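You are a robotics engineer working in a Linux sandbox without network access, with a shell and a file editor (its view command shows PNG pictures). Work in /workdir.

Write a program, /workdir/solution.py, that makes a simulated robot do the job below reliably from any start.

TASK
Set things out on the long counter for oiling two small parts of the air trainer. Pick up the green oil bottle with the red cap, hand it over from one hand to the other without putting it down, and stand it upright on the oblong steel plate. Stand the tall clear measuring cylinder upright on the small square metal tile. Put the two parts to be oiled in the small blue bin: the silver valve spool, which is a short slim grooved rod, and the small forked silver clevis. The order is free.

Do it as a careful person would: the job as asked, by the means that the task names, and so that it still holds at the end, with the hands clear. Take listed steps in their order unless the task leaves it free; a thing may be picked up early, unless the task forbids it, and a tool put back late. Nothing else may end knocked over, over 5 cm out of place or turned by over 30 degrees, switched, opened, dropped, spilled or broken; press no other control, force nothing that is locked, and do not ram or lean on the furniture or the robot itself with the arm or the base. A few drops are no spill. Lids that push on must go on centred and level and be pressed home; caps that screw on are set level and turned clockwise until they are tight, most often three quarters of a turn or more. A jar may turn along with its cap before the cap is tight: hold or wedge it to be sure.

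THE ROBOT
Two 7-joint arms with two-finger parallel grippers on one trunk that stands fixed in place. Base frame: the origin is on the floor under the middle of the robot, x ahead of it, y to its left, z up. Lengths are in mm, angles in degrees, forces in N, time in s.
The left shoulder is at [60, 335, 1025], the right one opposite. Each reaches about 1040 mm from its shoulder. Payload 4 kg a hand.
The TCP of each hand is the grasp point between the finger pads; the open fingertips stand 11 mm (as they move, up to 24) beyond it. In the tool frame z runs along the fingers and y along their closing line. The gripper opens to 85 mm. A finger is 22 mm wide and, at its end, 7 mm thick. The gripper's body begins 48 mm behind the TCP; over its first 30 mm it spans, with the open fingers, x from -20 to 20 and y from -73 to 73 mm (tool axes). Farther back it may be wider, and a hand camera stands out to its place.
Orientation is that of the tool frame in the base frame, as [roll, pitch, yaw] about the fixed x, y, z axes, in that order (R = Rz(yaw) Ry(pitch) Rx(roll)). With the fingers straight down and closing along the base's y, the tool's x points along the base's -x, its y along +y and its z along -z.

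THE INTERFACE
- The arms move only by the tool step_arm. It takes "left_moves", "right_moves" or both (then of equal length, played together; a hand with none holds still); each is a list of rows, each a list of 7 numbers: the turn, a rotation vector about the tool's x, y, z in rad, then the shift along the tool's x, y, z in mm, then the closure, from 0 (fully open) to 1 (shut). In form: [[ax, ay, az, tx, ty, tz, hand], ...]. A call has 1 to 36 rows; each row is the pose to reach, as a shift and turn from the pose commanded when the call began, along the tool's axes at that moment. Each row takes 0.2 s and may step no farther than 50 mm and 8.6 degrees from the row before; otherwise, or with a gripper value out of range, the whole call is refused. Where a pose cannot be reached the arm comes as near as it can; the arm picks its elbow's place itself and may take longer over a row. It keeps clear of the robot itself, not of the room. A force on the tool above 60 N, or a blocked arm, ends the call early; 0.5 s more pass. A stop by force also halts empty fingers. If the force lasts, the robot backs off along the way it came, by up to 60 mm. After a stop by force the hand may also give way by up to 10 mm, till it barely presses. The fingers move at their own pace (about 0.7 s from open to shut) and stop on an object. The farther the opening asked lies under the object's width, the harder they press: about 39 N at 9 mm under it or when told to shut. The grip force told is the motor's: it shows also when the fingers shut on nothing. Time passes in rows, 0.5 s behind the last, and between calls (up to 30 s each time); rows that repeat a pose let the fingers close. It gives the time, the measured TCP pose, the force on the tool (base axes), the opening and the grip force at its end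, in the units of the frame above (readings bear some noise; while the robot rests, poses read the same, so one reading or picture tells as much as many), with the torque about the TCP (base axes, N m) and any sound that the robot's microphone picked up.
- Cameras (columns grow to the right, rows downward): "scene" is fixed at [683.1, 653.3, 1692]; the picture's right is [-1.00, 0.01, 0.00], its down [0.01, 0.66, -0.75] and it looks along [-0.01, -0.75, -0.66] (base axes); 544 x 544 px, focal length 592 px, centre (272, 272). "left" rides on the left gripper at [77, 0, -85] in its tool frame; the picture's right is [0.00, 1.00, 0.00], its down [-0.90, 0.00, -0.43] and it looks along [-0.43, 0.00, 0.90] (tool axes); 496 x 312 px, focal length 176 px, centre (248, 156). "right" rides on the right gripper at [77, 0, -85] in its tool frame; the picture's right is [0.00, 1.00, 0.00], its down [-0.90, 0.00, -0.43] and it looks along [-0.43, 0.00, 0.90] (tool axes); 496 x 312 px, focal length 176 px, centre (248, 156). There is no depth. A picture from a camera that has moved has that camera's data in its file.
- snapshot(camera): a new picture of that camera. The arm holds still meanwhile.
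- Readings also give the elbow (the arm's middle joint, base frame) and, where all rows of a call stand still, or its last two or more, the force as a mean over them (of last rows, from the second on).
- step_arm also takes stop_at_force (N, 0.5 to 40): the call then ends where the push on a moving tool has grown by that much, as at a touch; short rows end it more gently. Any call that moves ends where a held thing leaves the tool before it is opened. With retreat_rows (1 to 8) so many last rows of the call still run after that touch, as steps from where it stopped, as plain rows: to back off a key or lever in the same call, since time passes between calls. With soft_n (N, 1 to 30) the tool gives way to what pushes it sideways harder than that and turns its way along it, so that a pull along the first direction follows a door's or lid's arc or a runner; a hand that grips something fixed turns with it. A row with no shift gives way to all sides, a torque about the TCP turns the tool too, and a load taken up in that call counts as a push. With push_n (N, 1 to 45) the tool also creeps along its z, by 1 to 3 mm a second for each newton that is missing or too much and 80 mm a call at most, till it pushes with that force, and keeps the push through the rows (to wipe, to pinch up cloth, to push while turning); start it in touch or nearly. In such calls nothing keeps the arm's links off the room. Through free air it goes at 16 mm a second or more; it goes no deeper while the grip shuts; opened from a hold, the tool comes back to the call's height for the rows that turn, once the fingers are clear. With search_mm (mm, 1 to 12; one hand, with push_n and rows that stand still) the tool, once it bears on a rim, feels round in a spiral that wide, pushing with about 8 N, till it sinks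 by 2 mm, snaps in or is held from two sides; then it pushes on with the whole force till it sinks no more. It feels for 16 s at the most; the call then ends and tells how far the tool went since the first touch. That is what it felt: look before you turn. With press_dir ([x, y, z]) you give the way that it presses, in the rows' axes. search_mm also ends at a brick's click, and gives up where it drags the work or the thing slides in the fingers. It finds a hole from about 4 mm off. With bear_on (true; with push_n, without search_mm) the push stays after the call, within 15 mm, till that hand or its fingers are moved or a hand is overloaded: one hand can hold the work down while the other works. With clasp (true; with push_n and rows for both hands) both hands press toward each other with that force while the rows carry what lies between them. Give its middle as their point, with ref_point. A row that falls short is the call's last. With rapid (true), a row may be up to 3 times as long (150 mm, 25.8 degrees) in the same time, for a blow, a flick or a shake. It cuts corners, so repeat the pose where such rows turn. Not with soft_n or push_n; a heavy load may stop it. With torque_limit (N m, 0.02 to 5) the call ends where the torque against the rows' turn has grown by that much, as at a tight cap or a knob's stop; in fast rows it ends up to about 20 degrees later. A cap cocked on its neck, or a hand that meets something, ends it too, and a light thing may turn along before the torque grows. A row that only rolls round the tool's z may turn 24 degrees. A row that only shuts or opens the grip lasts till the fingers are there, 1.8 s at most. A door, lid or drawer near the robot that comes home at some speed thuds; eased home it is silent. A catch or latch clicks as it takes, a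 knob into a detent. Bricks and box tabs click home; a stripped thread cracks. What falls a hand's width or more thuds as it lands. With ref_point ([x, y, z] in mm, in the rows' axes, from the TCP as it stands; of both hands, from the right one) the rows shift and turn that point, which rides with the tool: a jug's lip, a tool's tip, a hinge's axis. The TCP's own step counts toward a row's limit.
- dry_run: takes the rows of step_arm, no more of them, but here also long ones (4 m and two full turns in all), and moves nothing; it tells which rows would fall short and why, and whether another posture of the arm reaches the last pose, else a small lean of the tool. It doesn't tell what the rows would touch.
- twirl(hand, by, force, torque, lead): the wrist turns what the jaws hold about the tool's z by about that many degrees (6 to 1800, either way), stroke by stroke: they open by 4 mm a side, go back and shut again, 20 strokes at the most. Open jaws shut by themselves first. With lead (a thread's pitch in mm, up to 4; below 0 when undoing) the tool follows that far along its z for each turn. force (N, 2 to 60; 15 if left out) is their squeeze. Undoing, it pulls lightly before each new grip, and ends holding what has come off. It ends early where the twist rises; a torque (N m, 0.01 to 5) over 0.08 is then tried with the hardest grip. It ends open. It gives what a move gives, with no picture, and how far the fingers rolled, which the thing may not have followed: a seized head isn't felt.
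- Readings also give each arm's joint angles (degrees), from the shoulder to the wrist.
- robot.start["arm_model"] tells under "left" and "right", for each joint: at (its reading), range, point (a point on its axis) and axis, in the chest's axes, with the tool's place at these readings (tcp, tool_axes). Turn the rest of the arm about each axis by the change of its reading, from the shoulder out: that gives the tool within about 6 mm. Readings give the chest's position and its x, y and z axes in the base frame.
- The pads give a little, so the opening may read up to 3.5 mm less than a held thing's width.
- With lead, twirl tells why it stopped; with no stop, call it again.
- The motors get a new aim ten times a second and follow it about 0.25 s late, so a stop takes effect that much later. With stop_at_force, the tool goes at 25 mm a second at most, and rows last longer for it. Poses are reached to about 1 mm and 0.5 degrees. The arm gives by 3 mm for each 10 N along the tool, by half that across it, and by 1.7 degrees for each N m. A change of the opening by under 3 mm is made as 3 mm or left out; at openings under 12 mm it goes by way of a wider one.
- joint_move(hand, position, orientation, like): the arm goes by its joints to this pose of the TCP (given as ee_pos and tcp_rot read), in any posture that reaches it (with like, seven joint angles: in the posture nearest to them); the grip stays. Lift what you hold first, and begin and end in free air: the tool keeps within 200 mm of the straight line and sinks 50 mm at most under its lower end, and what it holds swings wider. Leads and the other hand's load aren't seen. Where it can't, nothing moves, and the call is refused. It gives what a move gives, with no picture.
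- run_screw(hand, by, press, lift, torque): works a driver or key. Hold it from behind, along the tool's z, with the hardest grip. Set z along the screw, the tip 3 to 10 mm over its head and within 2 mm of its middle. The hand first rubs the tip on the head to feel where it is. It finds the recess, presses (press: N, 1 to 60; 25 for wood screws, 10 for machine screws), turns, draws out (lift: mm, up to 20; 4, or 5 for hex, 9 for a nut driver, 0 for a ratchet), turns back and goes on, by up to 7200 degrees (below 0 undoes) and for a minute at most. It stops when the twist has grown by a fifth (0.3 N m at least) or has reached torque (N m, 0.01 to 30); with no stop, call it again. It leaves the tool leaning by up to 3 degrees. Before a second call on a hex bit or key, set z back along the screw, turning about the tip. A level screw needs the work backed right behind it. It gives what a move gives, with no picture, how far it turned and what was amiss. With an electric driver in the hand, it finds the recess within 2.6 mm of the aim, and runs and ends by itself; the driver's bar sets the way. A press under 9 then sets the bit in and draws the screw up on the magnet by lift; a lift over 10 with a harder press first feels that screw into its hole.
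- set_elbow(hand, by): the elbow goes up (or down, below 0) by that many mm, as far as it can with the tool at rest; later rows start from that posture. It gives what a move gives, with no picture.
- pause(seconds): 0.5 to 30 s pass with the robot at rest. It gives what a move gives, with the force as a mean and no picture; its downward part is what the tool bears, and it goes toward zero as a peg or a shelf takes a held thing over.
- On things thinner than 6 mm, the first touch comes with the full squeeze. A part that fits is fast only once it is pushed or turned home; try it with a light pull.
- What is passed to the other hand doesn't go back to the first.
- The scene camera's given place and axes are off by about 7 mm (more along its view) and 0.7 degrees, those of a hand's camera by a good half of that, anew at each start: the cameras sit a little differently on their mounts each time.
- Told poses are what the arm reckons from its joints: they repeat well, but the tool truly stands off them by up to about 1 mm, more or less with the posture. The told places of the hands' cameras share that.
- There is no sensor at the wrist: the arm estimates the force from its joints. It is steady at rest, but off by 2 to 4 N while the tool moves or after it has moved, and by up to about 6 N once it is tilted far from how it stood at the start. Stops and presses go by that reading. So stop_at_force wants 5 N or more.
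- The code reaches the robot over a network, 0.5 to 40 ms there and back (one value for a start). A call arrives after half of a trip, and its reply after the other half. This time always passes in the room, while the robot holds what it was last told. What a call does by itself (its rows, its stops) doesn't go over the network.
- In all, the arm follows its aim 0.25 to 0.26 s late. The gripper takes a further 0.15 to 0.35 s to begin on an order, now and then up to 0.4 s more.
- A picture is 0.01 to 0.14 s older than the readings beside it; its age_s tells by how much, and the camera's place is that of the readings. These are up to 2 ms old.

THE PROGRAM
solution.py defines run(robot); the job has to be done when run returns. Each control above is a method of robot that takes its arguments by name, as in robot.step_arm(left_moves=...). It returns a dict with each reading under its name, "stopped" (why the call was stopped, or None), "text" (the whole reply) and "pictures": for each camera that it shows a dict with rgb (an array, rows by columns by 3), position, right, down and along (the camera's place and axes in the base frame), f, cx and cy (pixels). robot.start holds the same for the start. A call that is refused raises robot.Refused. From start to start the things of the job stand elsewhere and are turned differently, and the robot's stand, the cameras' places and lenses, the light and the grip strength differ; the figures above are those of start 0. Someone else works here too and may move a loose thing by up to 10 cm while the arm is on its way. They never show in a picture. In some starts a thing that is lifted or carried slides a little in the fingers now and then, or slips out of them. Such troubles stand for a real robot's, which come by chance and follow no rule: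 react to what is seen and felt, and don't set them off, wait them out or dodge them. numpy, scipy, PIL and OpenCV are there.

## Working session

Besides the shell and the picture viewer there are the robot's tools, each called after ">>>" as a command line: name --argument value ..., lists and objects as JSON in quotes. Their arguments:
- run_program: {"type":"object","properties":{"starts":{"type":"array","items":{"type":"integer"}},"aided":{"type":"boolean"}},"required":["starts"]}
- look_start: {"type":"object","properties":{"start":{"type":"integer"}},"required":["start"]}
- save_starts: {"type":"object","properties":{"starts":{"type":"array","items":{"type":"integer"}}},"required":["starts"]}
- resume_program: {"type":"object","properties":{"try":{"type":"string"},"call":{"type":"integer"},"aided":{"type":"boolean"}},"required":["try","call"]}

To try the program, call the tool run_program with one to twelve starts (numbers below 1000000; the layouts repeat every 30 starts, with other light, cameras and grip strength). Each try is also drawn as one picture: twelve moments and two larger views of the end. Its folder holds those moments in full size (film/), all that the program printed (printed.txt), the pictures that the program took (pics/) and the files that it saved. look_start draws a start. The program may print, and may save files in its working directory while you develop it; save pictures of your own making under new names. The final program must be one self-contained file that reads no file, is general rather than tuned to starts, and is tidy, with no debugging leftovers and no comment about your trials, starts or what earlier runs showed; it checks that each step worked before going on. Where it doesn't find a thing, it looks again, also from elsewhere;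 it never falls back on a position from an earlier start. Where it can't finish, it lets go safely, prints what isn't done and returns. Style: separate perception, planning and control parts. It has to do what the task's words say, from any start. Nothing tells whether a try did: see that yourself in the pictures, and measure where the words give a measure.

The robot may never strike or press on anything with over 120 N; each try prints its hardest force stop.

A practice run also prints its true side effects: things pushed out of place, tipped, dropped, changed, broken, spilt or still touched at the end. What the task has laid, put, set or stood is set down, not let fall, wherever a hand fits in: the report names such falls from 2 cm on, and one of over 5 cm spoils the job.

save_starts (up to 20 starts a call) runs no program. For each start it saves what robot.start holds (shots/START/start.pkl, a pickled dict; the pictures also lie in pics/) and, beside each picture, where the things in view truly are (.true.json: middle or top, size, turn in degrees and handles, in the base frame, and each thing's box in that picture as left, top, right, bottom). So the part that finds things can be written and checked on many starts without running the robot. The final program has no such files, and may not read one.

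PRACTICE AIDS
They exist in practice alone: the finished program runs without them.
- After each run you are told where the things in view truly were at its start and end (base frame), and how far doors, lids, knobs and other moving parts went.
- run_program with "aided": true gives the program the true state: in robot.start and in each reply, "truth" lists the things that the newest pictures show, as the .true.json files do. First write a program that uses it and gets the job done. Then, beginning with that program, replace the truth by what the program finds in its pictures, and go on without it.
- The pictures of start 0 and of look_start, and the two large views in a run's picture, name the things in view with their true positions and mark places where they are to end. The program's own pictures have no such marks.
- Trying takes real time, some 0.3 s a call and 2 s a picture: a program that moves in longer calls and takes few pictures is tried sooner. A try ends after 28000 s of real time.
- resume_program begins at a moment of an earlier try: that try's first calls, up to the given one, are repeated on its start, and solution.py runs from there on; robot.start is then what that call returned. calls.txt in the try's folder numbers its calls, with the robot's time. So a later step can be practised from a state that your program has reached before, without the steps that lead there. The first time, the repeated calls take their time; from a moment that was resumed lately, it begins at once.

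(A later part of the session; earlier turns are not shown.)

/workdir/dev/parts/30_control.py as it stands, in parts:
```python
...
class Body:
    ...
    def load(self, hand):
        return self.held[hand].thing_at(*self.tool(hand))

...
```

>>> run_program --starts '[41,45,46,47,48,49,60,61,62,63]' --aided true

```text
start 41: the program ran to its end; ended at 327 s after 339 calls; force stops 0; side effects: none; picture: runs/020_start41/film.png
truly, at the start (base frame, mm): air tool oil can middle [698.0, -484.0, 985.0], turned 2.0 degrees; steel slide plate middle [888.0, 63.0, 906.0], turned 82.0 degrees; measuring cylinder middle [524.0, -334.0, 985.0], turned -85.0 degrees; polished metal tile middle [789.0, -173.0, 904.0], turned -141.0 degrees; valve spool middle [930.0, 320.0, 983.0], turned -90.0 degrees; bin blue top [662.0, 215.0, 903.0], turned -145.0 degrees; rod clevis middle [640.0, -135.0, 910.0], turned -47.0 degrees; parts bin middle [662.0, 215.0, 925.0], turned -145.0 degrees
truly, at the end (base frame, mm): air tool oil can middle [889.0, 64.0, 997.0], turned 171.0 degrees; steel slide plate middle [888.0, 63.0, 906.0], turned 82.0 degrees; measuring cylinder middle [789.0, -172.0, 994.0], turned -80.0 degrees; polished metal tile middle [789.0, -173.0, 904.0], turned -141.0 degrees; valve spool middle [643.0, 200.0, 911.0], turned -55.0 degrees; bin blue top [662.0, 215.0, 903.0], turned -145.0 degrees; rod clevis middle [677.0, 222.0, 913.0], turned -9.0 degrees
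truly, parts that move: counter reset button slides from 0 (shut) to 5 (open) mm: -0 at the start, -0 to -0 on the way, -0 at the end; relay box stop button slides from 0 (shut) to 5 (open) mm: -0 at the start, -0 to -0 on the way, -0 at the end
17 cylinder l 36 
68 bottle r 15 
  call 89 slid bottle to 119
170 clevis l 17 
240 spool l -2 
calls 340 looks 72 cpu 94

start 45: the program ran to its end; ended at 322 s after 301 calls; force stops 0; side effects: none; picture: runs/020_start45/film.png
truly, at the start (base frame, mm): air tool oil can middle [659.0, -400.0, 985.0], turned -89.0 degrees; steel slide plate middle [855.0, -279.0, 906.0], turned 134.0 degrees; measuring cylinder middle [696.0, -232.0, 985.0], turned -45.0 degrees; polished metal tile middle [537.0, 51.0, 904.0], turned 13.0 degrees; valve spool middle [780.0, 191.0, 983.0], turned -90.0 degrees; bin blue top [775.0, 25.0, 903.0], turned 27.0 degrees; rod clevis middle [543.0, -206.0, 910.0], turned 133.0 degrees; parts bin middle [775.0, 25.0, 925.0], turned 27.0 degrees; power supply box middle [776.0, 191.0, 937.0], turned -98.0 degrees
truly, at the end (base frame, mm): air tool oil can middle [854.0, -277.0, 997.0], turned -161.0 degrees; steel slide plate middle [855.0, -279.0, 906.0], turned 134.0 degrees; measuring cylinder middle [537.0, 51.0, 994.0], turned -44.0 degrees; polished metal tile middle [537.0, 51.0, 904.0], turned 13.0 degrees; valve spool middle [747.0, 9.0, 911.0], turned -62.0 degrees; bin blue top [776.0, 25.0, 903.0], turned 27.0 degrees; rod clevis middle [809.0, 46.0, 913.0], turned 121.0 degrees; relay box stop button middle [703.0, 475.0, 1108.0], slid to -0.0 (shut 0.0, open 5.0); relay box start button middle [703.0, 530.0, 1108.0], slid to -0.0 (shut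 0.0, open 5.0); relay box power switch middle [709.0, 610.0, 1148.0], turned to 0.0 degrees (shut 0.0, open 90.0)
truly, parts that move: counter reset button slides from 0 (shut) to 5 (open) mm: -0 at the start, -0 to -0 on the way, -0 at the end; relay box power switch turns from 0 (shut) to 90 (open) degrees: 0 at the start, 0 to 0 on the way, 0 at the end; relay box stop button slides from 0 (shut) to 5 (open) mm: -0 at the start, -0 to -0 on the way, -0 at the end; relay box start button slides from 0 (shut) to 5 (open) mm: -0 at the start, -0 to -0 on the way, -0 at the end; fourth cupboard right door turns from 0 (shut) to 100 (open) degrees: 0 at the start, 0 to 0 on the way, 0 at the end
17 cylinder r 33 
68 clevis r 5 
  call 126 moved clevis [13.5 13.8  0. ]
126 bottle l 7 
217 spool l -16 
  call 296 moved spool [-17.6  -8.4   0. ]
calls 302 looks 62 cpu 92

start 46: the program ran to its end; ended at 329 s after 333 calls; force stops 0; side effects: none; picture: runs/020_start46/film.png
truly, at the start (base frame, mm): air tool oil can middle [456.0, -273.0, 985.0], turned 18.0 degrees; steel slide plate middle [888.0, -71.0, 906.0], turned -132.0 degrees; measuring cylinder middle [628.0, -194.0, 985.0], turned 55.0 degrees; polished metal tile middle [512.0, 59.0, 904.0], turned -62.0 degrees; valve spool middle [780.0, 324.0, 983.0], turned -90.0 degrees; bin blue top [577.0, 267.0, 903.0], turned -163.0 degrees; rod clevis middle [688.0, 81.0, 910.0], turned 107.0 degrees; parts bin middle [577.0, 267.0, 925.0], turned -163.0 degrees; power supply box middle [776.0, 324.0, 937.0], turned -98.0 degrees
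truly, at the end (base frame, mm): air tool oil can middle [887.0, -68.0, 997.0], turned -13.0 degrees; steel slide plate middle [888.0, -71.0, 906.0], turned -132.0 degrees; measuring cylinder middle [512.0, 61.0, 994.0], turned 32.0 degrees; polished metal tile middle [512.0, 59.0, 904.0], turned -62.0 degrees; valve spool middle [571.0, 283.0, 911.0], turned -163.0 degrees; bin blue top [577.0, 267.0, 903.0], turned -163.0 degrees; rod clevis middle [587.0, 253.0, 913.0], turned 152.0 degrees; counter reset button middle [703.0, 520.0, 1108.0], slid to -0.0 (shut 0.0, open 5.0); parts bin middle [577.0, 267.0, 925.0], turned -163.0 degrees; relay box stop button middle [703.0, 575.0, 1108.0], slid to -0.0 (shut 0.0, open 5.0); relay box start button middle [703.0, 630.0, 1108.0], slid to -0.0 (shut 0.0, open 5.0)
truly, parts that move: counter reset button slides from 0 (shut) to 5 (open) mm: -0 at the start, -0 to -0 on the way, -0 at the end; relay box stop button slides from 0 (shut) to 5 (open) mm: -0 at the start, -0 to -0 on the way, -0 at the end; relay box start button slides from 0 (shut) to 5 (open) mm: -0 at the start, -0 to -0 on the way, -0 at the end; fourth cupboard left door turns from 0 (shut) to 100 (open) degrees: 0 at the start, 0 to 0 on the way, 0 at the end
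17 cylinder l 32 
64 clevis l 22 
142 bottle l 14 
238 spool l -1 
  call 329 WRONG spool [-2.   6.3  0. ] tilt 67
calls 334 looks 71 cpu 110

start 47: the program ran to its end; ended at 299 s after 307 calls; force stops 0; side effects: none; picture: runs/020_start47/film.png
truly, at the start (base frame, mm): air tool oil can middle [878.0, -279.0, 985.0], turned -65.0 degrees; steel slide plate middle [894.0, 74.0, 906.0], turned 151.0 degrees; measuring cylinder middle [639.0, -152.0, 985.0], turned 99.0 degrees; polished metal tile middle [665.0, -61.0, 904.0], turned -68.0 degrees; valve spool middle [820.0, 370.0, 983.0], turned -90.0 degrees; bin blue top [461.0, 68.0, 903.0], turned 75.0 degrees; rod clevis middle [647.0, 65.0, 910.0], turned -88.0 degrees; parts bin middle [461.0, 68.0, 925.0], turned 75.0 degrees; counter reset button middle [703.0, 520.0, 1108.0], slid to -0.0 (shut 0.0, open 5.0)
truly, at the end (base frame, mm): air tool oil can middle [893.0, 73.0, 997.0], turned 22.0 degrees; steel slide plate middle [894.0, 74.0, 906.0], turned 151.0 degrees; measuring cylinder middle [665.0, -61.0, 994.0], turned 105.0 degrees; polished metal tile middle [665.0, -61.0, 904.0], turned -68.0 degrees; valve spool middle [427.0, 66.0, 911.0], turned -106.0 degrees; bin blue top [458.0, 59.0, 903.0], turned 74.0 degrees; rod clevis middle [457.0, 57.0, 913.0], turned -106.0 degrees; counter reset button middle [703.0, 520.0, 1108.0], slid to -0.0 (shut 0.0, open 5.0); relay box stop button middle [703.0, 575.0, 1108.0], slid to -0.0 (shut 0.0, open 5.0); relay box start button middle [703.0, 630.0, 1108.0], slid to -0.0 (shut 0.0, open 5.0)
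truly, parts that move: counter reset button slides from 0 (shut) to 5 (open) mm: -0 at the start, -0 to -0 on the way, -0 at the end; relay box stop button slides from 0 (shut) to 5 (open) mm: -0 at the start, -0 to -0 on the way, -0 at the end; relay box start button slides from 0 (shut) to 5 (open) mm: -0 at the start, -0 to -0 on the way, -0 at the end; shock absorber rod slides from 0 (shut) to 23 (open) mm: -0 at the start, -0 to -0 on the way, -0 at the end
17 bottle r 14 
105 cylinder l 28 
144 clevis l 25 
  call 157 moved clevis [ 35.4 -40.5   0. ]
Planning anew: the clevis isn't where it was.
161 clevis l 13 
210 spool l -0 
  call 258 WRONG clevis [2. 7. 0.] tilt 0
Trying again: the bin has moved, so the spool may hang lower than reckoned.
calls 308 looks 65 cpu 91

start 48: the program ran to its end; ended at 316 s after 305 calls; force stops 0; side effects: none; picture: runs/020_start48/film.png
truly, at the start (base frame, mm): air tool oil can middle [738.0, -332.0, 985.0], turned 131.0 degrees; steel slide plate middle [649.0, -72.0, 906.0], turned 49.0 degrees; measuring cylinder middle [564.0, -379.0, 985.0], turned -175.0 degrees; polished metal tile middle [800.0, -47.0, 904.0], turned 161.0 degrees; valve spool middle [701.0, 270.0, 983.0], turned -90.0 degrees; bin blue top [577.0, 103.0, 903.0], turned 42.0 degrees; rod clevis middle [564.0, -189.0, 910.0], turned 107.0 degrees; parts bin middle [577.0, 103.0, 925.0], turned 42.0 degrees; power supply box middle [697.0, 270.0, 937.0], turned -98.0 degrees
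truly, at the end (base frame, mm): air tool oil can middle [649.0, -71.0, 997.0], turned -133.0 degrees; steel slide plate middle [649.0, -72.0, 906.0], turned 49.0 degrees; measuring cylinder middle [800.0, -47.0, 994.0], turned -173.0 degrees; polished metal tile middle [800.0, -47.0, 904.0], turned 161.0 degrees; valve spool middle [589.0, 116.0, 911.0], turned -48.0 degrees; bin blue top [577.0, 103.0, 903.0], turned 42.0 degrees; rod clevis middle [568.0, 88.0, 913.0], turned 87.0 degrees; relay box stop button middle [703.0, 475.0, 1108.0], slid to -0.0 (shut 0.0, open 5.0); relay box start button middle [703.0, 530.0, 1108.0], slid to -0.0 (shut 0.0, open 5.0); relay box power switch middle [709.0, 610.0, 1148.0], turned to 0.0 degrees (shut 0.0, open 90.0)
truly, parts that move: counter reset button slides from 0 (shut) to 5 (open) mm: -0 at the start, -0 to -0 on the way, -0 at the end; relay box stop button slides from 0 (shut) to 5 (open) mm: -0 at the start, -0 to -0 on the way, -0 at the end; relay box start button slides from 0 (shut) to 5 (open) mm: -0 at the start, -0 to -0 on the way, -0 at the end; relay box power switch turns from 0 (shut) to 90 (open) degrees: 0 at the start, 0 to 0 on the way, 0 at the end; fourth cupboard right door turns from 0 (shut) to 100 (open) degrees: 0 at the start, 0 to 0 on the way, 0 at the end; fourth cupboard left door turns from 0 (shut) to 100 (open) degrees: 0 at the start, 0 to 0 on the way, 0 at the end
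17 clevis l 21 
87 cylinder l 36 
142 bottle r 15 
235 spool l 7 
calls 306 looks 63 cpu 108

start 49: the program ran to its end; ended at 461 s after 390 calls; force stops 0; side effects: none; picture: runs/020_start49/film.png
truly, at the start (base frame, mm): air tool oil can middle [475.0, -435.0, 985.0], turned -52.0 degrees; steel slide plate middle [739.0, -118.0, 906.0], turned -175.0 degrees; measuring cylinder middle [710.0, -371.0, 985.0], turned -71.0 degrees; polished metal tile middle [750.0, 71.0, 904.0], turned -46.0 degrees; valve spool middle [780.0, 268.0, 983.0], turned -90.0 degrees; bin blue top [554.0, -71.0, 903.0], turned -86.0 degrees; rod clevis middle [581.0, -305.0, 910.0], turned 169.0 degrees; parts bin middle [554.0, -71.0, 925.0], turned -86.0 degrees; power supply box middle [776.0, 268.0, 937.0], turned -98.0 degrees
truly, at the end (base frame, mm): air tool oil can middle [738.0, -116.0, 997.0], turned 133.0 degrees; steel slide plate middle [739.0, -118.0, 906.0], turned -175.0 degrees; measuring cylinder middle [748.0, 72.0, 994.0], turned -67.0 degrees; polished metal tile middle [750.0, 71.0, 904.0], turned -46.0 degrees; valve spool middle [552.0, -48.0, 911.0], turned 3.0 degrees; bin blue top [554.0, -71.0, 903.0], turned -86.0 degrees; rod clevis middle [560.0, -87.0, 913.0], turned 139.0 degrees; counter reset button middle [703.0, 470.0, 1108.0], slid to -0.0 (shut 0.0, open 5.0); relay box stop button middle [703.0, 525.0, 1108.0], slid to -0.0 (shut 0.0, open 5.0); relay box start button middle [703.0, 580.0, 1108.0], slid to -0.0 (shut 0.0, open 5.0)
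truly, parts that move: counter reset button slides from 0 (shut) to 5 (open) mm: -0 at the start, -0 to -0 on the way, -0 at the end; relay box stop button slides from 0 (shut) to 5 (open) mm: -0 at the start, -0 to -0 on the way, -0 at the end; relay box start button slides from 0 (shut) to 5 (open) mm: -0 at the start, -0 to -0 on the way, -0 at the end; fourth cupboard right door turns from 0 (shut) to 100 (open) degrees: 0 at the start, 0 to 0 on the way, 0 at the end; relay box power switch turns from 0 (shut) to 90 (open) degrees: 0 at the start, 0 to 0 on the way, 0 at the end; air trainer valve lever turns from -28 (shut) to 28 (open) degrees: -28 at the start, -28 to -28 on the way, -28 at the end
17 bottle r 15 
134 cylinder r 35 
195 clevis r 21 
265 spool l 4 
  call 294 step_arm stopped in row 5 (left hand): the held thing left the tool; the commanded pose is now the 
Planning anew: the left hand has no hold of the spool.
320 spool l 10 
calls 391 looks 78 cpu 160

start 60: the program ran to its end; ended at 339 s after 347 calls; force stops 0; side effects: none; picture: runs/020_start60/film.png
truly, at the start (base frame, mm): air tool oil can middle [477.0, -425.0, 985.0], turned 146.0 degrees; steel slide plate middle [858.0, -147.0, 906.0], turned -132.0 degrees; measuring cylinder middle [646.0, -442.0, 985.0], turned 151.0 degrees; polished metal tile middle [902.0, 62.0, 904.0], turned -130.0 degrees; valve spool middle [827.0, 270.0, 983.0], turned -90.0 degrees; bin blue top [473.0, 41.0, 903.0], turned 14.0 degrees; rod clevis middle [540.0, -170.0, 910.0], turned -34.0 degrees; parts bin middle [473.0, 41.0, 925.0], turned 14.0 degrees
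truly, at the end (base frame, mm): air tool oil can middle [855.0, -146.0, 997.0], turned 68.0 degrees; steel slide plate middle [858.0, -147.0, 906.0], turned -132.0 degrees; measuring cylinder middle [903.0, 63.0, 994.0], turned -150.0 degrees; polished metal tile middle [902.0, 62.0, 904.0], turned -130.0 degrees; valve spool middle [428.0, 29.0, 911.0], turned -76.0 degrees; bin blue top [473.0, 41.0, 903.0], turned 14.0 degrees; rod clevis middle [491.0, 40.0, 913.0], turned -30.0 degrees; relay box stop button middle [703.0, 475.0, 1108.0], slid to -0.0 (shut 0.0, open 5.0); relay box start button middle [703.0, 530.0, 1108.0], slid to -0.0 (shut 0.0, open 5.0)
truly, parts that move: counter reset button slides from 0 (shut) to 5 (open) mm: -0 at the start, -0 to -0 on the way, -0 at the end; relay box stop button slides from 0 (shut) to 5 (open) mm: -0 at the start, -0 to -0 on the way, -0 at the end; relay box start button slides from 0 (shut) to 5 (open) mm: -0 at the start, -0 to -0 on the way, -0 at the end; fourth cupboard right door turns from 0 (shut) to 100 (open) degrees: 0 at the start, 0 to 0 on the way, 0 at the end; fourth cupboard left door turns from 0 (shut) to 100 (open) degrees: 0 at the start, 0 to 0 on the way, 0 at the end
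17 bottle l 18 
122 cylinder r 30 
181 clevis l 25 
  call 200 moved clevis [-76.4  23.    0. ]
Planning anew: the clevis isn't where it was.
204 clevis l 25 
257 spool l 1 
  call 343 moved spool [-21.5  -5.    0. ]
calls 348 looks 74 cpu 105

start 61: the program ran to its end; ended at 301 s after 296 calls; force stops 0; side effects: none; picture: runs/020_start61/film.png
truly, at the start (base frame, mm): air tool oil can middle [774.0, -285.0, 985.0], turned -71.0 degrees; steel slide plate middle [883.0, -119.0, 906.0], turned 22.0 degrees; measuring cylinder middle [606.0, 44.0, 985.0], turned 35.0 degrees; polished metal tile middle [856.0, 67.0, 904.0], turned 80.0 degrees; valve spool middle [879.0, 320.0, 983.0], turned -90.0 degrees; bin blue top [719.0, 206.0, 903.0], turned -86.0 degrees; rod clevis middle [607.0, -262.0, 910.0], turned -138.0 degrees; parts bin middle [719.0, 206.0, 925.0], turned -86.0 degrees
truly, at the end (base frame, mm): air tool oil can middle [883.0, -118.0, 997.0], turned -142.0 degrees; steel slide plate middle [883.0, -119.0, 906.0], turned 22.0 degrees; measuring cylinder middle [857.0, 67.0, 994.0], turned 27.0 degrees; polished metal tile middle [856.0, 67.0, 904.0], turned 80.0 degrees; valve spool middle [703.0, 220.0, 911.0], turned -132.0 degrees; bin blue top [719.0, 206.0, 903.0], turned -86.0 degrees; rod clevis middle [732.0, 196.0, 913.0], turned -131.0 degrees; counter reset button middle [703.0, 470.0, 1108.0], slid to -0.0 (shut 0.0, open 5.0); relay box stop button middle [703.0, 525.0, 1108.0], slid to -0.0 (shut 0.0, open 5.0); relay box start button middle [703.0, 580.0, 1108.0], slid to -0.0 (shut 0.0, open 5.0)
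truly, parts that move: counter reset button slides from 0 (shut) to 5 (open) mm: -0 at the start, -0 to -0 on the way, -0 at the end; relay box stop button slides from 0 (shut) to 5 (open) mm: -0 at the start, -0 to -0 on the way, -0 at the end; relay box start button slides from 0 (shut) to 5 (open) mm: -0 at the start, -0 to -0 on the way, -0 at the end; fourth cupboard right door turns from 0 (shut) to 100 (open) degrees: 0 at the start, 0 to 0 on the way, 0 at the end
17 bottle l 8 
114 cylinder r 36 
161 clevis l 16 
225 spool l 2 
calls 297 looks 61 cpu 87

start 62: the program ran to its end; ended at 440 s after 411 calls; force stops 0; side effects: none; picture: runs/020_start62/film.png
truly, at the start (base frame, mm): air tool oil can middle [857.0, -612.0, 985.0], turned 74.0 degrees; steel slide plate middle [945.0, -418.0, 906.0], turned 38.0 degrees; measuring cylinder middle [736.0, -249.0, 985.0], turned 36.0 degrees; polished metal tile middle [835.0, -234.0, 904.0], turned 58.0 degrees; valve spool middle [902.0, 270.0, 983.0], turned -90.0 degrees; bin blue top [649.0, 178.0, 903.0], turned 100.0 degrees; rod clevis middle [584.0, -104.0, 910.0], turned -122.0 degrees; parts bin middle [649.0, 178.0, 925.0], turned 100.0 degrees
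truly, at the end (base frame, mm): air tool oil can middle [947.0, -418.0, 997.0], turned -43.0 degrees; steel slide plate middle [945.0, -418.0, 906.0], turned 38.0 degrees; measuring cylinder middle [836.0, -235.0, 994.0], turned 36.0 degrees; polished metal tile middle [835.0, -234.0, 904.0], turned 58.0 degrees; valve spool middle [637.0, 184.0, 911.0], turned -126.0 degrees; bin blue top [649.0, 178.0, 903.0], turned 100.0 degrees; rod clevis middle [664.0, 169.0, 913.0], turned -127.0 degrees; counter reset button middle [753.0, 420.0, 1108.0], slid to -0.0 (shut 0.0, open 5.0); relay box stop button middle [753.0, 475.0, 1108.0], slid to -0.0 (shut 0.0, open 5.0)
truly, parts that move: counter reset button slides from 0 (shut) to 5 (open) mm: -0 at the start, -0 to -0 on the way, -0 at the end; relay box stop button slides from 0 (shut) to 5 (open) mm: -0 at the start, -0 to -0 on the way, -0 at the end; shock absorber rod slides from 0 (shut) to 23 (open) mm: -0 at the start, -0 to -0 on the way, -0 at the end; relay box start button slides from 0 (shut) to 5 (open) mm: -0 at the start, -0 to -0 on the way, -0 at the end; relay box power switch turns from 0 (shut) to 90 (open) degrees: 0 at the start, 0 to 0 on the way, 0 at the end
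17 bottle r 8 aside
  call 64 WRONG bottle [1.3 0.1 6.3] tilt 1
98 bottle l 8 
  call 129 slid bottle to 117
205 cylinder r 29 
248 clevis l 21 
316 spool l -1 
calls 412 looks 88 cpu 185

start 63: the program ran to its end; ended at 358 s after 335 calls; force stops 0; side effects: none; picture: runs/020_start63/film.png
truly, at the start (base frame, mm): air tool oil can middle [494.0, -510.0, 985.0], turned 101.0 degrees; steel slide plate middle [736.0, -282.0, 906.0], turned -66.0 degrees; measuring cylinder middle [694.0, -413.0, 985.0], turned 49.0 degrees; polished metal tile middle [871.0, -58.0, 904.0], turned -85.0 degrees; valve spool middle [780.0, 189.0, 983.0], turned -90.0 degrees; bin blue top [592.0, 115.0, 903.0], turned 20.0 degrees; rod clevis middle [543.0, -280.0, 910.0], turned -36.0 degrees; parts bin middle [592.0, 115.0, 925.0], turned 20.0 degrees; power supply box middle [776.0, 189.0, 937.0], turned -98.0 degrees
truly, at the end (base frame, mm): air tool oil can middle [736.0, -284.0, 997.0], turned 39.0 degrees; steel slide plate middle [736.0, -282.0, 906.0], turned -66.0 degrees; measuring cylinder middle [869.0, -57.0, 994.0], turned 52.0 degrees; polished metal tile middle [871.0, -58.0, 904.0], turned -85.0 degrees; valve spool middle [588.0, 103.0, 911.0], turned -24.0 degrees; bin blue top [592.0, 115.0, 903.0], turned 20.0 degrees; rod clevis middle [602.0, 134.0, 913.0], turned -24.0 degrees; counter reset button middle [703.0, 470.0, 1108.0], slid to -0.0 (shut 0.0, open 5.0); relay box stop button middle [703.0, 525.0, 1108.0], slid to -0.0 (shut 0.0, open 5.0); relay box start button middle [703.0, 580.0, 1108.0], slid to -0.0 (shut 0.0, open 5.0)
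truly, parts that move: counter reset button slides from 0 (shut) to 5 (open) mm: -0 at the start, -0 to -0 on the way, -0 at the end; relay box stop button slides from 0 (shut) to 5 (open) mm: -0 at the start, -0 to -0 on the way, -0 at the end; relay box start button slides from 0 (shut) to 5 (open) mm: -0 at the start, -0 to -0 on the way, -0 at the end; fourth cupboard right door turns from 0 (shut) to 100 (open) degrees: 0 at the start, 0 to 0 on the way, 0 at the end
  find WRONG valve [6.5 4.  1. ]
17 bottle l 6 
114 cylinder r 34 
173 clevis l 24 
  call 197 moved clevis [  1.9 -73.9   0. ]
Planning anew: the clevis isn't where it was.
201 clevis r 20 
274 spool l 1 
calls 336 looks 69 cpu 111
```

```bash
cd /workdir/dev; python3 - <<'E'
import pickle,numpy as np
np.set_printoptions(precision=1,suppress=True,linewidth=200)
L=pickle.load(open('/workdir/runs/020_start47/log.pkl','rb')); K=pickle.load(open('/workdir/runs/020_start47/looks.pkl','rb'))
bel={k['call']-1:k for k in K}
for i in range(222,306):
    n,k,r,T=L[i]
    if 'left_ee_pos' in r:
        T=L[i+2][3] if i+2<len(L) else T
        print(i,n[:4],np.array(r['left_ee_pos']),np.array(r['left_tcp_rot']),'F',np.array(r['left_contact_force']),'o',r['left_opening'],'| spool',T['spool']['centre'],T['spool']['yaw'],'bin',T['bin']['centre'][:2],T['bin']['yaw'])
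    elif i in bel: print('     believed bin',bel[i]['after']['bin'][1])
E
```

```text
     believed bin [460.6  65.9 925. ]
224 step [818.2 372.  997.4] [-179.6  -30.    -3.5] F [-0.7 -1.8  0.1] o 85.2 | spool [820.0, 370.0, 983.0] -90.0 bin [461.0, 68.0] 75.0
225 step [817.8 371.2 997.4] [-179.6  -30.    -3.5] F [-1.2 -1.7 -0.2] o 75.2 | spool [820.0, 371.0, 996.0] -92.0 bin [461.0, 68.0] 75.0
226 step [817.7 371.2 997.6] [-179.6  -30.    -3.6] F [-0.7 -1.9  0.2] o 70.8 | spool [820.0, 371.0, 996.0] -92.0 bin [461.0, 68.0] 75.0
227 step [ 818.5  371.7 1011.2] [179.7 -30.4  -3.2] F [ 0.5 -1.1 -4.6] o 70.0 | spool [820.0, 371.0, 996.0] -92.0 bin [461.0, 68.0] 75.0
     believed bin [460.6  65.9 925. ]
231 step [ 672.1  255.7 1011.5] [-179.7  -18.5   -8.1] F [ 1.3 -0.3 -1.6] o 70.0 | spool [670.0, 255.0, 994.0] -98.0 bin [461.0, 68.0] 75.0
     believed bin [460.6  65.9 925. ]
235 step [ 536.3  146.  1011.7] [179.9  -7.4 -12.2] F [ 0.3  0.7 -2.4] o 70.0 | spool [531.0, 147.0, 995.0] -102.0 bin [461.0, 68.0] 75.0
     believed bin [460.6  65.9 925. ]
239 step [536.2 146.1 974.4] [179.9  -7.9 -12.2] F [-1.5  0.   1. ] o 70.0 | spool [531.0, 147.0, 958.0] -102.0 bin [461.0, 68.0] 75.0
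     believed bin [460.6  65.9 925. ]
243 step [527.9 139.1 974.4] [179.9  -6.9 -12.2] F [ 0.8  1.1 -1.5] o 70.0 | spool [522.0, 140.0, 958.0] -102.0 bin [461.0, 68.0] 75.0
     believed bin [460.6  65.9 925. ]
247 step [519.4 132.5 975.1] [-179.6   -6.1  -13. ] F [-1.2 -0.7 -2.5] o 70.0 | spool [514.0, 134.0, 959.0] -103.0 bin [461.0, 68.0] 75.0
     believed bin [460.6  65.9 925. ]
251 step [510.9 125.5 974.6] [179.9  -5.6 -13. ] F [ 0.   0.2 -1.6] o 70.0 | spool [505.0, 127.0, 958.0] -103.0 bin [461.0, 68.0] 75.0
     believed bin [460.6  65.9 925. ]
255 step [501.9 119.  973.6] [179.9  -4.7 -12.9] F [ 0.2  0.  -2.4] o 70.0 | spool [496.0, 120.0, 957.0] -102.0 bin [458.0, 61.0] 73.0
     believed bin [456.1  59.4 925. ]
     believed bin [456.1  59.4 925. ]
262 step [489.8 119.1 974.4] [179.9  -3.9 -13.7] F [-0.5 -1.4 -2.1] o 70.0 | spool [483.0, 120.0, 958.0] -103.0 bin [458.0, 60.0] 73.0
     believed bin [456.1  59.4 925. ]
266 step [479.7 122.7 976.1] [179.9  -2.9 -14.1] F [ 0.4 -2.6 -2.3] o 70.0 | spool [473.0, 124.0, 960.0] -104.0 bin [458.0, 60.0] 73.0
     believed bin [456.1  59.4 925. ]
270 step [468.9 126.5 976.3] [179.9  -2.  -15.5] F [-0.5 -0.5 -3.2] o 70.0 | spool [462.0, 128.0, 960.0] -105.0 bin [458.0, 60.0] 73.0
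     believed bin [456.1  59.4 925. ]
274 step [458.4 129.5 976.1] [-179.6   -0.9  -16.1] F [-0.2 -2.2 -1.7] o 70.0 | spool [451.0, 131.0, 960.0] -106.0 bin [458.0, 60.0] 73.0
     believed bin [456.2  58.5 925. ]
278 step [454.8 119.7 977.5] [179.9  -0.4 -16.1] F [ 0.6 -0.2 -1.3] o 70.0 | spool [448.0, 121.0, 961.0] -106.0 bin [458.0, 60.0] 73.0
     believed bin [456.2  58.5 925. ]
282 step [453.1 109.2 976.5] [179.9  -1.  -16.5] F [-0.8  0.7 -1.9] o 70.0 | spool [446.0, 111.0, 961.0] -106.0 bin [458.0, 60.0] 73.0
     believed bin [456.2  58.5 925. ]
286 step [449.4 100.3 976.3] [-179.7   -0.1  -15.9] F [-1.5 -0.5 -2. ] o 70.0 | spool [442.0, 102.0, 961.0] -106.0 bin [458.0, 60.0] 73.0
     believed bin [456.2  58.5 925. ]
290 step [446.4  90.  978.4] [179.8  -0.2 -16.5] F [-0.7 -0.4 -2.1] o 70.0 | spool [439.0, 92.0, 963.0] -106.0 bin [458.0, 60.0] 73.0
     believed bin [456.2  58.5 925. ]
294 step [438.7  63.6 978. ] [179.8  -0.2 -16.5] F [ 0.   1.1 -1.4] o 70.0 | spool [431.0, 65.0, 962.0] -106.0 bin [458.0, 60.0] 73.0
     believed bin [456.2  58.5 925. ]
298 step [437.5  64.4 933.9] [-179.7    0.4  -16.4] F [-1.5 -0.3 -1. ] o 70.0 | spool [427.0, 66.0, 911.0] -106.0 bin [458.0, 59.0] 74.0
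299 step [437.5  64.4 934.1] [-179.7    0.3  -16.4] F [-2.1  0.2  0.1] o 76.5 | spool [427.0, 66.0, 911.0] -106.0 bin [458.0, 59.0] 74.0
300 step [ 438.2   64.  1010.2] [179.8  -0.2 -16.5] F [-0.8 -0.7 -2.6] o 76.0 | spool [427.0, 66.0, 911.0] -106.0 bin [458.0, 59.0] 74.0
     believed bin [456.2  58.5 925. ]
304 join [ 359.6  379.6 1230.4] [180.  -35.  -15.2] F [ 0.2 -2.3 -3.6] o 76.5 | spool [427.0, 66.0, 911.0] -106.0 bin [458.0, 59.0] 74.0
```

>>> run_program --starts '[64,65,66,67,68,69,70,71,72,73]' --aided true

```text
start 64: the program ran to its end; ended at 350 s after 298 calls; force stops 0; side effects: none; picture: runs/021_start64/film.png
truly, at the start (base frame, mm): air tool oil can middle [563.0, -516.0, 985.0], turned 12.0 degrees; steel slide plate middle [765.0, -349.0, 906.0], turned 122.0 degrees; measuring cylinder middle [508.0, -18.0, 985.0], turned 150.0 degrees; polished metal tile middle [880.0, -7.0, 904.0], turned -112.0 degrees; valve spool middle [860.0, 320.0, 983.0], turned -90.0 degrees; bin blue top [639.0, 173.0, 903.0], turned 126.0 degrees; rod clevis middle [775.0, 77.0, 910.0], turned -100.0 degrees; parts bin middle [639.0, 173.0, 925.0], turned 126.0 degrees
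truly, at the end (base frame, mm): air tool oil can middle [763.0, -349.0, 997.0], turned 22.0 degrees; steel slide plate middle [765.0, -349.0, 906.0], turned 122.0 degrees; measuring cylinder middle [880.0, -7.0, 994.0], turned 143.0 degrees; polished metal tile middle [880.0, -7.0, 904.0], turned -112.0 degrees; valve spool middle [631.0, 173.0, 911.0], turned -98.0 degrees; bin blue top [639.0, 173.0, 903.0], turned 126.0 degrees; rod clevis middle [655.0, 169.0, 913.0], turned -99.0 degrees; counter reset button middle [703.0, 470.0, 1108.0], slid to -0.0 (shut 0.0, open 5.0); relay box stop button middle [703.0, 525.0, 1108.0], slid to -0.0 (shut 0.0, open 5.0); relay box start button middle [703.0, 580.0, 1108.0], slid to -0.0 (shut 0.0, open 5.0)
truly, parts that move: counter reset button slides from 0 (shut) to 5 (open) mm: -0 at the start, -0 to -0 on the way, -0 at the end; relay box stop button slides from 0 (shut) to 5 (open) mm: -0 at the start, -0 to -0 on the way, -0 at the end; relay box start button slides from 0 (shut) to 5 (open) mm: -0 at the start, -0 to -0 on the way, -0 at the end; relay box power switch turns from 0 (shut) to 90 (open) degrees: 0 at the start, 0 to 0 on the way, 0 at the end; air trainer valve lever turns from -28 (shut) to 28 (open) degrees: -28 at the start, -28 to -28 on the way, -28 at the end
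17 bottle l -3 
109 cylinder l 32 
165 clevis l 21 
231 spool l 1 
calls 299 looks 61 cpu 131

start 65: the program ran to its end; ended at 436 s after 657 calls; force stops 0; side effects: none; picture: runs/021_start65/film.png
truly, at the start (base frame, mm): air tool oil can middle [481.0, -211.0, 985.0], turned 128.0 degrees; steel slide plate middle [821.0, -142.0, 906.0], turned -23.0 degrees; measuring cylinder middle [640.0, -366.0, 985.0], turned 56.0 degrees; polished metal tile middle [832.0, 184.0, 904.0], turned -128.0 degrees; valve spool middle [832.0, 370.0, 983.0], turned -90.0 degrees; bin blue top [620.0, 130.0, 903.0], turned 175.0 degrees; rod clevis middle [463.0, 76.0, 910.0], turned -169.0 degrees; parts bin middle [620.0, 130.0, 925.0], turned 175.0 degrees
truly, at the end (base frame, mm): air tool oil can middle [822.0, -142.0, 997.0], turned 81.0 degrees; steel slide plate middle [821.0, -142.0, 906.0], turned -23.0 degrees; measuring cylinder middle [832.0, 185.0, 994.0], turned 73.0 degrees; polished metal tile middle [832.0, 184.0, 904.0], turned -128.0 degrees; valve spool middle [624.0, 175.0, 911.0], turned 173.0 degrees; bin blue top [620.0, 130.0, 903.0], turned 175.0 degrees; rod clevis middle [623.0, 128.0, 913.0], turned 175.0 degrees; counter reset button middle [703.0, 520.0, 1108.0], slid to -0.0 (shut 0.0, open 5.0); relay box stop button middle [703.0, 575.0, 1108.0], slid to -0.0 (shut 0.0, open 5.0); relay box start button middle [703.0, 630.0, 1108.0], slid to -0.0 (shut 0.0, open 5.0)
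truly, parts that move: counter reset button slides from 0 (shut) to 5 (open) mm: -0 at the start, -0 to -0 on the way, -0 at the end; relay box stop button slides from 0 (shut) to 5 (open) mm: -0 at the start, -0 to -0 on the way, -0 at the end; relay box start button slides from 0 (shut) to 5 (open) mm: -0 at the start, -0 to -0 on the way, -0 at the end
  find WRONG supply [6.6 2.4 0.5]
17 bottle l 18 
108 cylinder l 36 
174 clevis l 21 
240 spool l 1 
Trying again: the left hand doesn't get there.
Trying again: the bin has moved, so the spool may hang lower than reckoned.
  call 653 moved spool [ 2.1 17.5  0. ]
calls 658 looks 152 cpu 151

start 66: the program ran to its end; ended at 341 s after 324 calls; force stops 0; side effects: none; picture: runs/021_start66/film.png
truly, at the start (base frame, mm): air tool oil can middle [545.0, -572.0, 985.0], turned -22.0 degrees; steel slide plate middle [701.0, -252.0, 906.0], turned 170.0 degrees; measuring cylinder middle [475.0, -455.0, 985.0], turned 160.0 degrees; polished metal tile middle [867.0, -40.0, 904.0], turned -99.0 degrees; valve spool middle [780.0, 217.0, 983.0], turned -90.0 degrees; bin blue top [499.0, -129.0, 903.0], turned 101.0 degrees; rod clevis middle [468.0, -8.0, 910.0], turned -74.0 degrees; parts bin middle [499.0, -129.0, 925.0], turned 101.0 degrees
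truly, at the end (base frame, mm): air tool oil can middle [701.0, -251.0, 997.0], turned -20.0 degrees; steel slide plate middle [701.0, -252.0, 906.0], turned 170.0 degrees; measuring cylinder middle [869.0, -39.0, 994.0], turned -176.0 degrees; polished metal tile middle [867.0, -40.0, 904.0], turned -99.0 degrees; valve spool middle [514.0, -123.0, 911.0], turned -79.0 degrees; bin blue top [499.0, -128.0, 903.0], turned 102.0 degrees; rod clevis middle [500.0, -142.0, 913.0], turned -78.0 degrees; counter reset button middle [703.0, 470.0, 1108.0], slid to -0.0 (shut 0.0, open 5.0); relay box stop button middle [703.0, 525.0, 1108.0], slid to -0.0 (shut 0.0, open 5.0); relay box start button middle [703.0, 580.0, 1108.0], slid to -0.0 (shut 0.0, open 5.0)
truly, parts that move: counter reset button slides from 0 (shut) to 5 (open) mm: -0 at the start, -0 to -0 on the way, -0 at the end; relay box stop button slides from 0 (shut) to 5 (open) mm: -0 at the start, -0 to -0 on the way, -0 at the end; relay box start button slides from 0 (shut) to 5 (open) mm: -0 at the start, -0 to -0 on the way, -0 at the end; air motor lever turns from -28 (shut) to 28 (open) degrees: 0 at the start, 0 to 0 on the way, 0 at the end; fourth cupboard right door turns from 0 (shut) to 100 (open) degrees: 0 at the start, 0 to 0 on the way, 0 at the end
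17 bottle r 11 
129 cylinder l 36 
196 clevis r 21 
256 spool l -0 
calls 325 looks 68 cpu 102

start 67: the program ran to its end; ended at 311 s after 305 calls; force stops 0; side effects: none; picture: runs/021_start67/film.png
truly, at the start (base frame, mm): air tool oil can middle [710.0, -389.0, 985.0], turned 22.0 degrees; steel slide plate middle [699.0, -172.0, 906.0], turned 85.0 degrees; measuring cylinder middle [452.0, -401.0, 985.0], turned 15.0 degrees; polished metal tile middle [599.0, -185.0, 904.0], turned -87.0 degrees; valve spool middle [670.0, 320.0, 983.0], turned -90.0 degrees; bin blue top [476.0, -3.0, 903.0], turned -99.0 degrees; rod clevis middle [563.0, 104.0, 910.0], turned 53.0 degrees; parts bin middle [476.0, -3.0, 925.0], turned -99.0 degrees; valve body middle [670.0, -480.0, 917.0], turned -90.0 degrees
truly, at the end (base frame, mm): air tool oil can middle [699.0, -174.0, 997.0], turned 124.0 degrees; steel slide plate middle [699.0, -172.0, 906.0], turned 85.0 degrees; measuring cylinder middle [597.0, -185.0, 994.0], turned 41.0 degrees; polished metal tile middle [599.0, -185.0, 904.0], turned -87.0 degrees; valve spool middle [488.0, -21.0, 911.0], turned -144.0 degrees; bin blue top [476.0, -3.0, 903.0], turned -99.0 degrees; rod clevis middle [467.0, 7.0, 913.0], turned 37.0 degrees; counter reset button middle [703.0, 470.0, 1108.0], slid to -0.0 (shut 0.0, open 5.0); relay box stop button middle [703.0, 525.0, 1108.0], slid to -0.0 (shut 0.0, open 5.0); relay box start button middle [703.0, 580.0, 1108.0], slid to -0.0 (shut 0.0, open 5.0); power supply box middle [666.0, 320.0, 937.0], turned -98.0 degrees; valve body middle [670.0, -480.0, 917.0], turned -90.0 degrees
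truly, parts that move: counter reset button slides from 0 (shut) to 5 (open) mm: -0 at the start, -0 to -0 on the way, -0 at the end; relay box stop button slides from 0 (shut) to 5 (open) mm: -0 at the start, -0 to -0 on the way, -0 at the end; relay box start button slides from 0 (shut) to 5 (open) mm: -0 at the start, -0 to -0 on the way, -0 at the end; fourth cupboard left door turns from 0 (shut) to 100 (open) degrees: 0 at the start, 0 to 0 on the way, 0 at the end
17 bottle r 17 
106 cylinder l 34 
153 clevis l 12 
215 spool l 8 
calls 306 looks 64 cpu 106

start 68: the program ran to its end; ended at 362 s after 400 calls; force stops 0; side effects: none; picture: runs/021_start68/film.png
truly, at the start (base frame, mm): air tool oil can middle [516.0, -622.0, 985.0], turned 129.0 degrees; steel slide plate middle [829.0, -177.0, 906.0], turned -115.0 degrees; measuring cylinder middle [720.0, -420.0, 985.0], turned 112.0 degrees; polished metal tile middle [685.0, -150.0, 904.0], turned 104.0 degrees; valve spool middle [830.0, 203.0, 983.0], turned -90.0 degrees; bin blue top [536.0, -64.0, 903.0], turned 87.0 degrees; rod clevis middle [758.0, -35.0, 910.0], turned -57.0 degrees; parts bin middle [536.0, -64.0, 925.0], turned 87.0 degrees
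truly, at the end (base frame, mm): air tool oil can middle [828.0, -177.0, 997.0], turned -30.0 degrees; steel slide plate middle [829.0, -177.0, 906.0], turned -115.0 degrees; measuring cylinder middle [685.0, -150.0, 994.0], turned 145.0 degrees; polished metal tile middle [685.0, -150.0, 904.0], turned 104.0 degrees; valve spool middle [501.0, -93.0, 911.0], turned -45.0 degrees; bin blue top [510.0, -86.0, 903.0], turned 91.0 degrees; rod clevis middle [520.0, -76.0, 913.0], turned -43.0 degrees
truly, parts that move: counter reset button slides from 0 (shut) to 5 (open) mm: -0 at the start, -0 to -0 on the way, -0 at the end; fifth cupboard left door turns from 0 (shut) to 100 (open) degrees: 0 at the start, 0 to 0 on the way, 0 at the end; relay box stop button slides from 0 (shut) to 5 (open) mm: -0 at the start, -0 to -0 on the way, -0 at the end; relay box start button slides from 0 (shut) to 5 (open) mm: -0 at the start, -0 to -0 on the way, -0 at the end
17 bottle r -2 
  call 44 slid bottle to 86
129 clevis r 21 
198 cylinder r 36 
  call 226 slid cylinder to 144
245 spool l -2 
  call 286 moved clevis [-9.  -6.5  0. ]
  call 286 WRONG bin [9.1 5.9 0. ] tilt 0
  call 290 moved clevis [-9.4 -8.1  0. ]
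  call 290 WRONG bin [18.1 14.9  0. ] tilt 0
  call 298 WRONG bin [21.1 17.9  0. ] tilt 0
  call 306 moved bin [-26.  -19.9   0. ]
Trying again: the bin has moved, so the spool may hang lower than reckoned.
calls 401 looks 87 cpu 106

start 69: the program ran to its end; ended at 316 s after 306 calls; force stops 0; side effects: none; picture: runs/021_start69/film.png
truly, at the start (base frame, mm): air tool oil can middle [633.0, -407.0, 985.0], turned 45.0 degrees; steel slide plate middle [897.0, -154.0, 906.0], turned 149.0 degrees; measuring cylinder middle [503.0, -158.0, 985.0], turned 126.0 degrees; polished metal tile middle [636.0, -3.0, 904.0], turned -132.0 degrees; valve spool middle [707.0, 320.0, 983.0], turned -90.0 degrees; bin blue top [572.0, 153.0, 903.0], turned -96.0 degrees; rod clevis middle [540.0, -27.0, 910.0], turned 20.0 degrees; parts bin middle [572.0, 153.0, 925.0], turned -96.0 degrees; power supply box middle [703.0, 320.0, 937.0], turned -98.0 degrees
truly, at the end (base frame, mm): air tool oil can middle [896.0, -153.0, 997.0], turned -16.0 degrees; steel slide plate middle [897.0, -154.0, 906.0], turned 149.0 degrees; measuring cylinder middle [636.0, -3.0, 994.0], turned 144.0 degrees; polished metal tile middle [636.0, -3.0, 904.0], turned -132.0 degrees; valve spool middle [569.0, 128.0, 911.0], turned -7.0 degrees; bin blue top [572.0, 153.0, 903.0], turned -96.0 degrees; rod clevis middle [577.0, 168.0, 913.0], turned 39.0 degrees; counter reset button middle [703.0, 470.0, 1108.0], slid to -0.0 (shut 0.0, open 5.0); relay box stop button middle [703.0, 525.0, 1108.0], slid to -0.0 (shut 0.0, open 5.0); relay box start button middle [703.0, 580.0, 1108.0], slid to -0.0 (shut 0.0, open 5.0); parts bin middle [572.0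, 153.0, 925.0], turned -96.0 degrees
truly, parts that move: counter reset button slides from 0 (shut) to 5 (open) mm: -0 at the start, -0 to -0 on the way, -0 at the end; relay box stop button slides from 0 (shut) to 5 (open) mm: -0 at the start, -0 to -0 on the way, -0 at the end; relay box start button slides from 0 (shut) to 5 (open) mm: -0 at the start, -0 to -0 on the way, -0 at the end; fourth cupboard left door turns from 0 (shut) to 100 (open) degrees: 0 at the start, 0 to 0 on the way, 0 at the end; relay box power switch turns from 0 (shut) to 90 (open) degrees: 0 at the start, 0 to 0 on the way, 0 at the end
17 clevis l 24 
75 cylinder l 36 
118 bottle l 9 
212 spool l 7 
Trying again: the bin has moved, so the spool may hang lower than reckoned.
calls 307 looks 64 cpu 101

start 70: the program ran to its end; ended at 333 s after 326 calls; force stops 0; side effects: none; picture: runs/021_start70/film.png
truly, at the start (base frame, mm): air tool oil can middle [794.0, -535.0, 985.0], turned -152.0 degrees; steel slide plate middle [833.0, -169.0, 906.0], turned 12.0 degrees; measuring cylinder middle [552.0, -162.0, 985.0], turned 170.0 degrees; polished metal tile middle [696.0, -79.0, 904.0], turned -93.0 degrees; valve spool middle [880.0, 270.0, 983.0], turned -90.0 degrees; bin blue top [584.0, 86.0, 903.0], turned 157.0 degrees; rod clevis middle [707.0, -318.0, 910.0], turned -28.0 degrees; parts bin middle [584.0, 86.0, 925.0], turned 157.0 degrees
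truly, at the end (base frame, mm): air tool oil can middle [831.0, -168.0, 997.0], turned -92.0 degrees; steel slide plate middle [833.0, -169.0, 906.0], turned 12.0 degrees; measuring cylinder middle [696.0, -79.0, 994.0], turned -177.0 degrees; polished metal tile middle [696.0, -79.0, 904.0], turned -93.0 degrees; valve spool middle [578.0, 79.0, 911.0], turned -66.0 degrees; bin blue top [584.0, 86.0, 903.0], turned 157.0 degrees; rod clevis middle [602.0, 91.0, 913.0], turned -69.0 degrees; counter reset button middle [703.0, 420.0, 1108.0], slid to -0.0 (shut 0.0, open 5.0); relay box stop button middle [703.0, 475.0, 1108.0], slid to -0.0 (shut 0.0, open 5.0); relay box start button middle [703.0, 530.0, 1108.0], slid to -0.0 (shut 0.0, open 5.0); relay box power switch middle [709.0, 610.0, 1148.0], turned to 0.0 degrees (shut 0.0, open 90.0)
truly, parts that move: counter reset button slides from 0 (shut) to 5 (open) mm: -0 at the start, -0 to -0 on the way, -0 at the end; relay box stop button slides from 0 (shut) to 5 (open) mm: -0 at the start, -0 to -0 on the way, -0 at the end; relay box start button slides from 0 (shut) to 5 (open) mm: -0 at the start, -0 to -0 on the way, -0 at the end; relay box power switch turns from 0 (shut) to 90 (open) degrees: 0 at the start, 0 to 0 on the way, 0 at the end; air trainer valve lever turns from -28 (shut) to 28 (open) degrees: -28 at the start, -28 to -28 on the way, -28 at the end
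17 bottle r 2 
  call 96 WRONG bin [-1.4 -6.5  0. ] tilt 0
121 cylinder l 36 
168 clevis r 22 
237 spool l 1 
calls 327 looks 68 cpu 104

start 71: the program ran to its end; ended at 322 s after 371 calls; force stops 0; side effects: none; picture: runs/021_start71/film.png
truly, at the start (base frame, mm): air tool oil can middle [698.0, -484.0, 985.0], turned 2.0 degrees; steel slide plate middle [888.0, 63.0, 906.0], turned 82.0 degrees; measuring cylinder middle [524.0, -334.0, 985.0], turned -85.0 degrees; polished metal tile middle [789.0, -173.0, 904.0], turned -141.0 degrees; valve spool middle [930.0, 320.0, 983.0], turned -90.0 degrees; bin blue top [662.0, 215.0, 903.0], turned -145.0 degrees; rod clevis middle [640.0, -135.0, 910.0], turned -47.0 degrees; parts bin middle [662.0, 215.0, 925.0], turned -145.0 degrees
truly, at the end (base frame, mm): air tool oil can middle [888.0, 63.0, 997.0], turned 76.0 degrees; steel slide plate middle [888.0, 63.0, 906.0], turned 82.0 degrees; measuring cylinder middle [789.0, -173.0, 994.0], turned -80.0 degrees; polished metal tile middle [789.0, -173.0, 904.0], turned -141.0 degrees; valve spool middle [666.0, 232.0, 911.0], turned 170.0 degrees; bin blue top [662.0, 215.0, 903.0], turned -145.0 degrees; rod clevis middle [675.0, 208.0, 913.0], turned -10.0 degrees
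truly, parts that move: counter reset button slides from 0 (shut) to 5 (open) mm: -0 at the start, -0 to -0 on the way, -0 at the end
17 bottle r 15 
121 cylinder l 36 
172 clevis l 18 
Trying again: the bin has moved, so the clevis may hang lower than reckoned.
245 spool l -5 
Trying again: the bin has moved, so the spool may hang lower than reckoned.
calls 372 looks 81 cpu 108

start 72: the program ran to its end; ended at 474 s after 391 calls; force stops 0; side effects: none; picture: runs/021_start72/film.png
truly, at the start (base frame, mm): air tool oil can middle [489.0, -401.0, 985.0], turned -20.0 degrees; steel slide plate middle [835.0, -37.0, 906.0], turned 141.0 degrees; measuring cylinder middle [508.0, -97.0, 985.0], turned -42.0 degrees; polished metal tile middle [681.0, 25.0, 904.0], turned 70.0 degrees; valve spool middle [780.0, 208.0, 983.0], turned -90.0 degrees; bin blue top [480.0, 157.0, 903.0], turned -37.0 degrees; rod clevis middle [660.0, -239.0, 910.0], turned -73.0 degrees; parts bin middle [480.0, 157.0, 925.0], turned -37.0 degrees
truly, at the end (base frame, mm): air tool oil can middle [835.0, -37.0, 997.0], turned -83.0 degrees; steel slide plate middle [835.0, -37.0, 906.0], turned 141.0 degrees; measuring cylinder middle [679.0, 26.0, 994.0], turned -46.0 degrees; polished metal tile middle [681.0, 25.0, 904.0], turned 70.0 degrees; valve spool middle [469.0, 134.0, 911.0], turned -37.0 degrees; bin blue top [480.0, 157.0, 903.0], turned -37.0 degrees; rod clevis middle [487.0, 171.0, 913.0], turned -82.0 degrees; counter reset button middle [703.0, 470.0, 1108.0], slid to -0.0 (shut 0.0, open 5.0); relay box stop button middle [703.0, 525.0, 1108.0], slid to -0.0 (shut 0.0, open 5.0); parts bin middle [480.0, 157.0, 925.0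], turned -37.0 degrees; relay box start button middle [703.0, 580.0, 1108.0], slid to -0.0 (shut 0.0, open 5.0)
truly, parts that move: counter reset button slides from 0 (shut) to 5 (open) mm: -0 at the start, -0 to -0 on the way, -0 at the end; relay box stop button slides from 0 (shut) to 5 (open) mm: -0 at the start, -0 to -0 on the way, -0 at the end; relay box start button slides from 0 (shut) to 5 (open) mm: -0 at the start, -0 to -0 on the way, -0 at the end; air motor lever turns from -28 (shut) to 28 (open) degrees: 0 at the start, 0 to 0 on the way, 0 at the end; fourth cupboard left door turns from 0 (shut) to 100 (open) degrees: 0 at the start, 0 to 0 on the way, 0 at the end
  NOT FOUND bottle
  NOT FOUND bottle
36 cylinder l 33 
  NOT FOUND bottle
122 bottle l 18 
226 clevis r 23 
304 spool l -1 
calls 392 looks 71 cpu 164

start 73: the program ran to its end; ended at 369 s after 344 calls; force stops 0; side effects: none; picture: runs/021_start73/film.png
truly, at the start (base frame, mm): air tool oil can middle [643.0, -292.0, 985.0], turned -6.0 degrees; steel slide plate middle [746.0, -81.0, 906.0], turned -19.0 degrees; measuring cylinder middle [556.0, -356.0, 985.0], turned 174.0 degrees; polished metal tile middle [843.0, 55.0, 904.0], turned 162.0 degrees; valve spool middle [905.0, 320.0, 983.0], turned -90.0 degrees; bin blue top [456.0, 120.0, 903.0], turned 0.0 degrees; rod clevis middle [465.0, -18.0, 910.0], turned -83.0 degrees; parts bin middle [456.0, 120.0, 925.0], turned 0.0 degrees
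truly, at the end (base frame, mm): air tool oil can middle [746.0, -81.0, 997.0], turned -154.0 degrees; steel slide plate middle [746.0, -81.0, 906.0], turned -19.0 degrees; measuring cylinder middle [844.0, 54.0, 994.0], turned 179.0 degrees; polished metal tile middle [843.0, 55.0, 904.0], turned 162.0 degrees; valve spool middle [456.0, 138.0, 911.0], turned -180.0 degrees; bin blue top [456.0, 120.0, 903.0], turned 0.0 degrees; rod clevis middle [459.0, 103.0, 913.0], turned -45.0 degrees; counter reset button middle [703.0, 470.0, 1108.0], slid to -0.0 (shut 0.0, open 5.0); relay box stop button middle [703.0, 525.0, 1108.0], slid to -0.0 (shut 0.0, open 5.0); relay box start button middle [703.0, 580.0, 1108.0], slid to -0.0 (shut 0.0, open 5.0); parts bin middle [456.0, 120.0, 925.0], turned 0.0 degrees
truly, parts that move: counter reset button slides from 0 (shut) to 5 (open) mm: -0 at the start, -0 to -0 on the way, -0 at the end; relay box stop button slides from 0 (shut) to 5 (open) mm: -0 at the start, -0 to -0 on the way, -0 at the end; relay box start button slides from 0 (shut) to 5 (open) mm: -0 at the start, -0 to -0 on the way, -0 at the end; drop weight latch handle turns from 0 (shut) to 90 (open) degrees: 0 at the start, 0 to 0 on the way, 0 at the end; fourth cupboard left door turns from 0 (shut) to 100 (open) degrees: 0 at the start, 0 to 0 on the way, 0 at the end
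17 bottle r 19 
129 cylinder l 36 
192 clevis r 18 
260 spool l -2 
calls 345 looks 73 cpu 119
```

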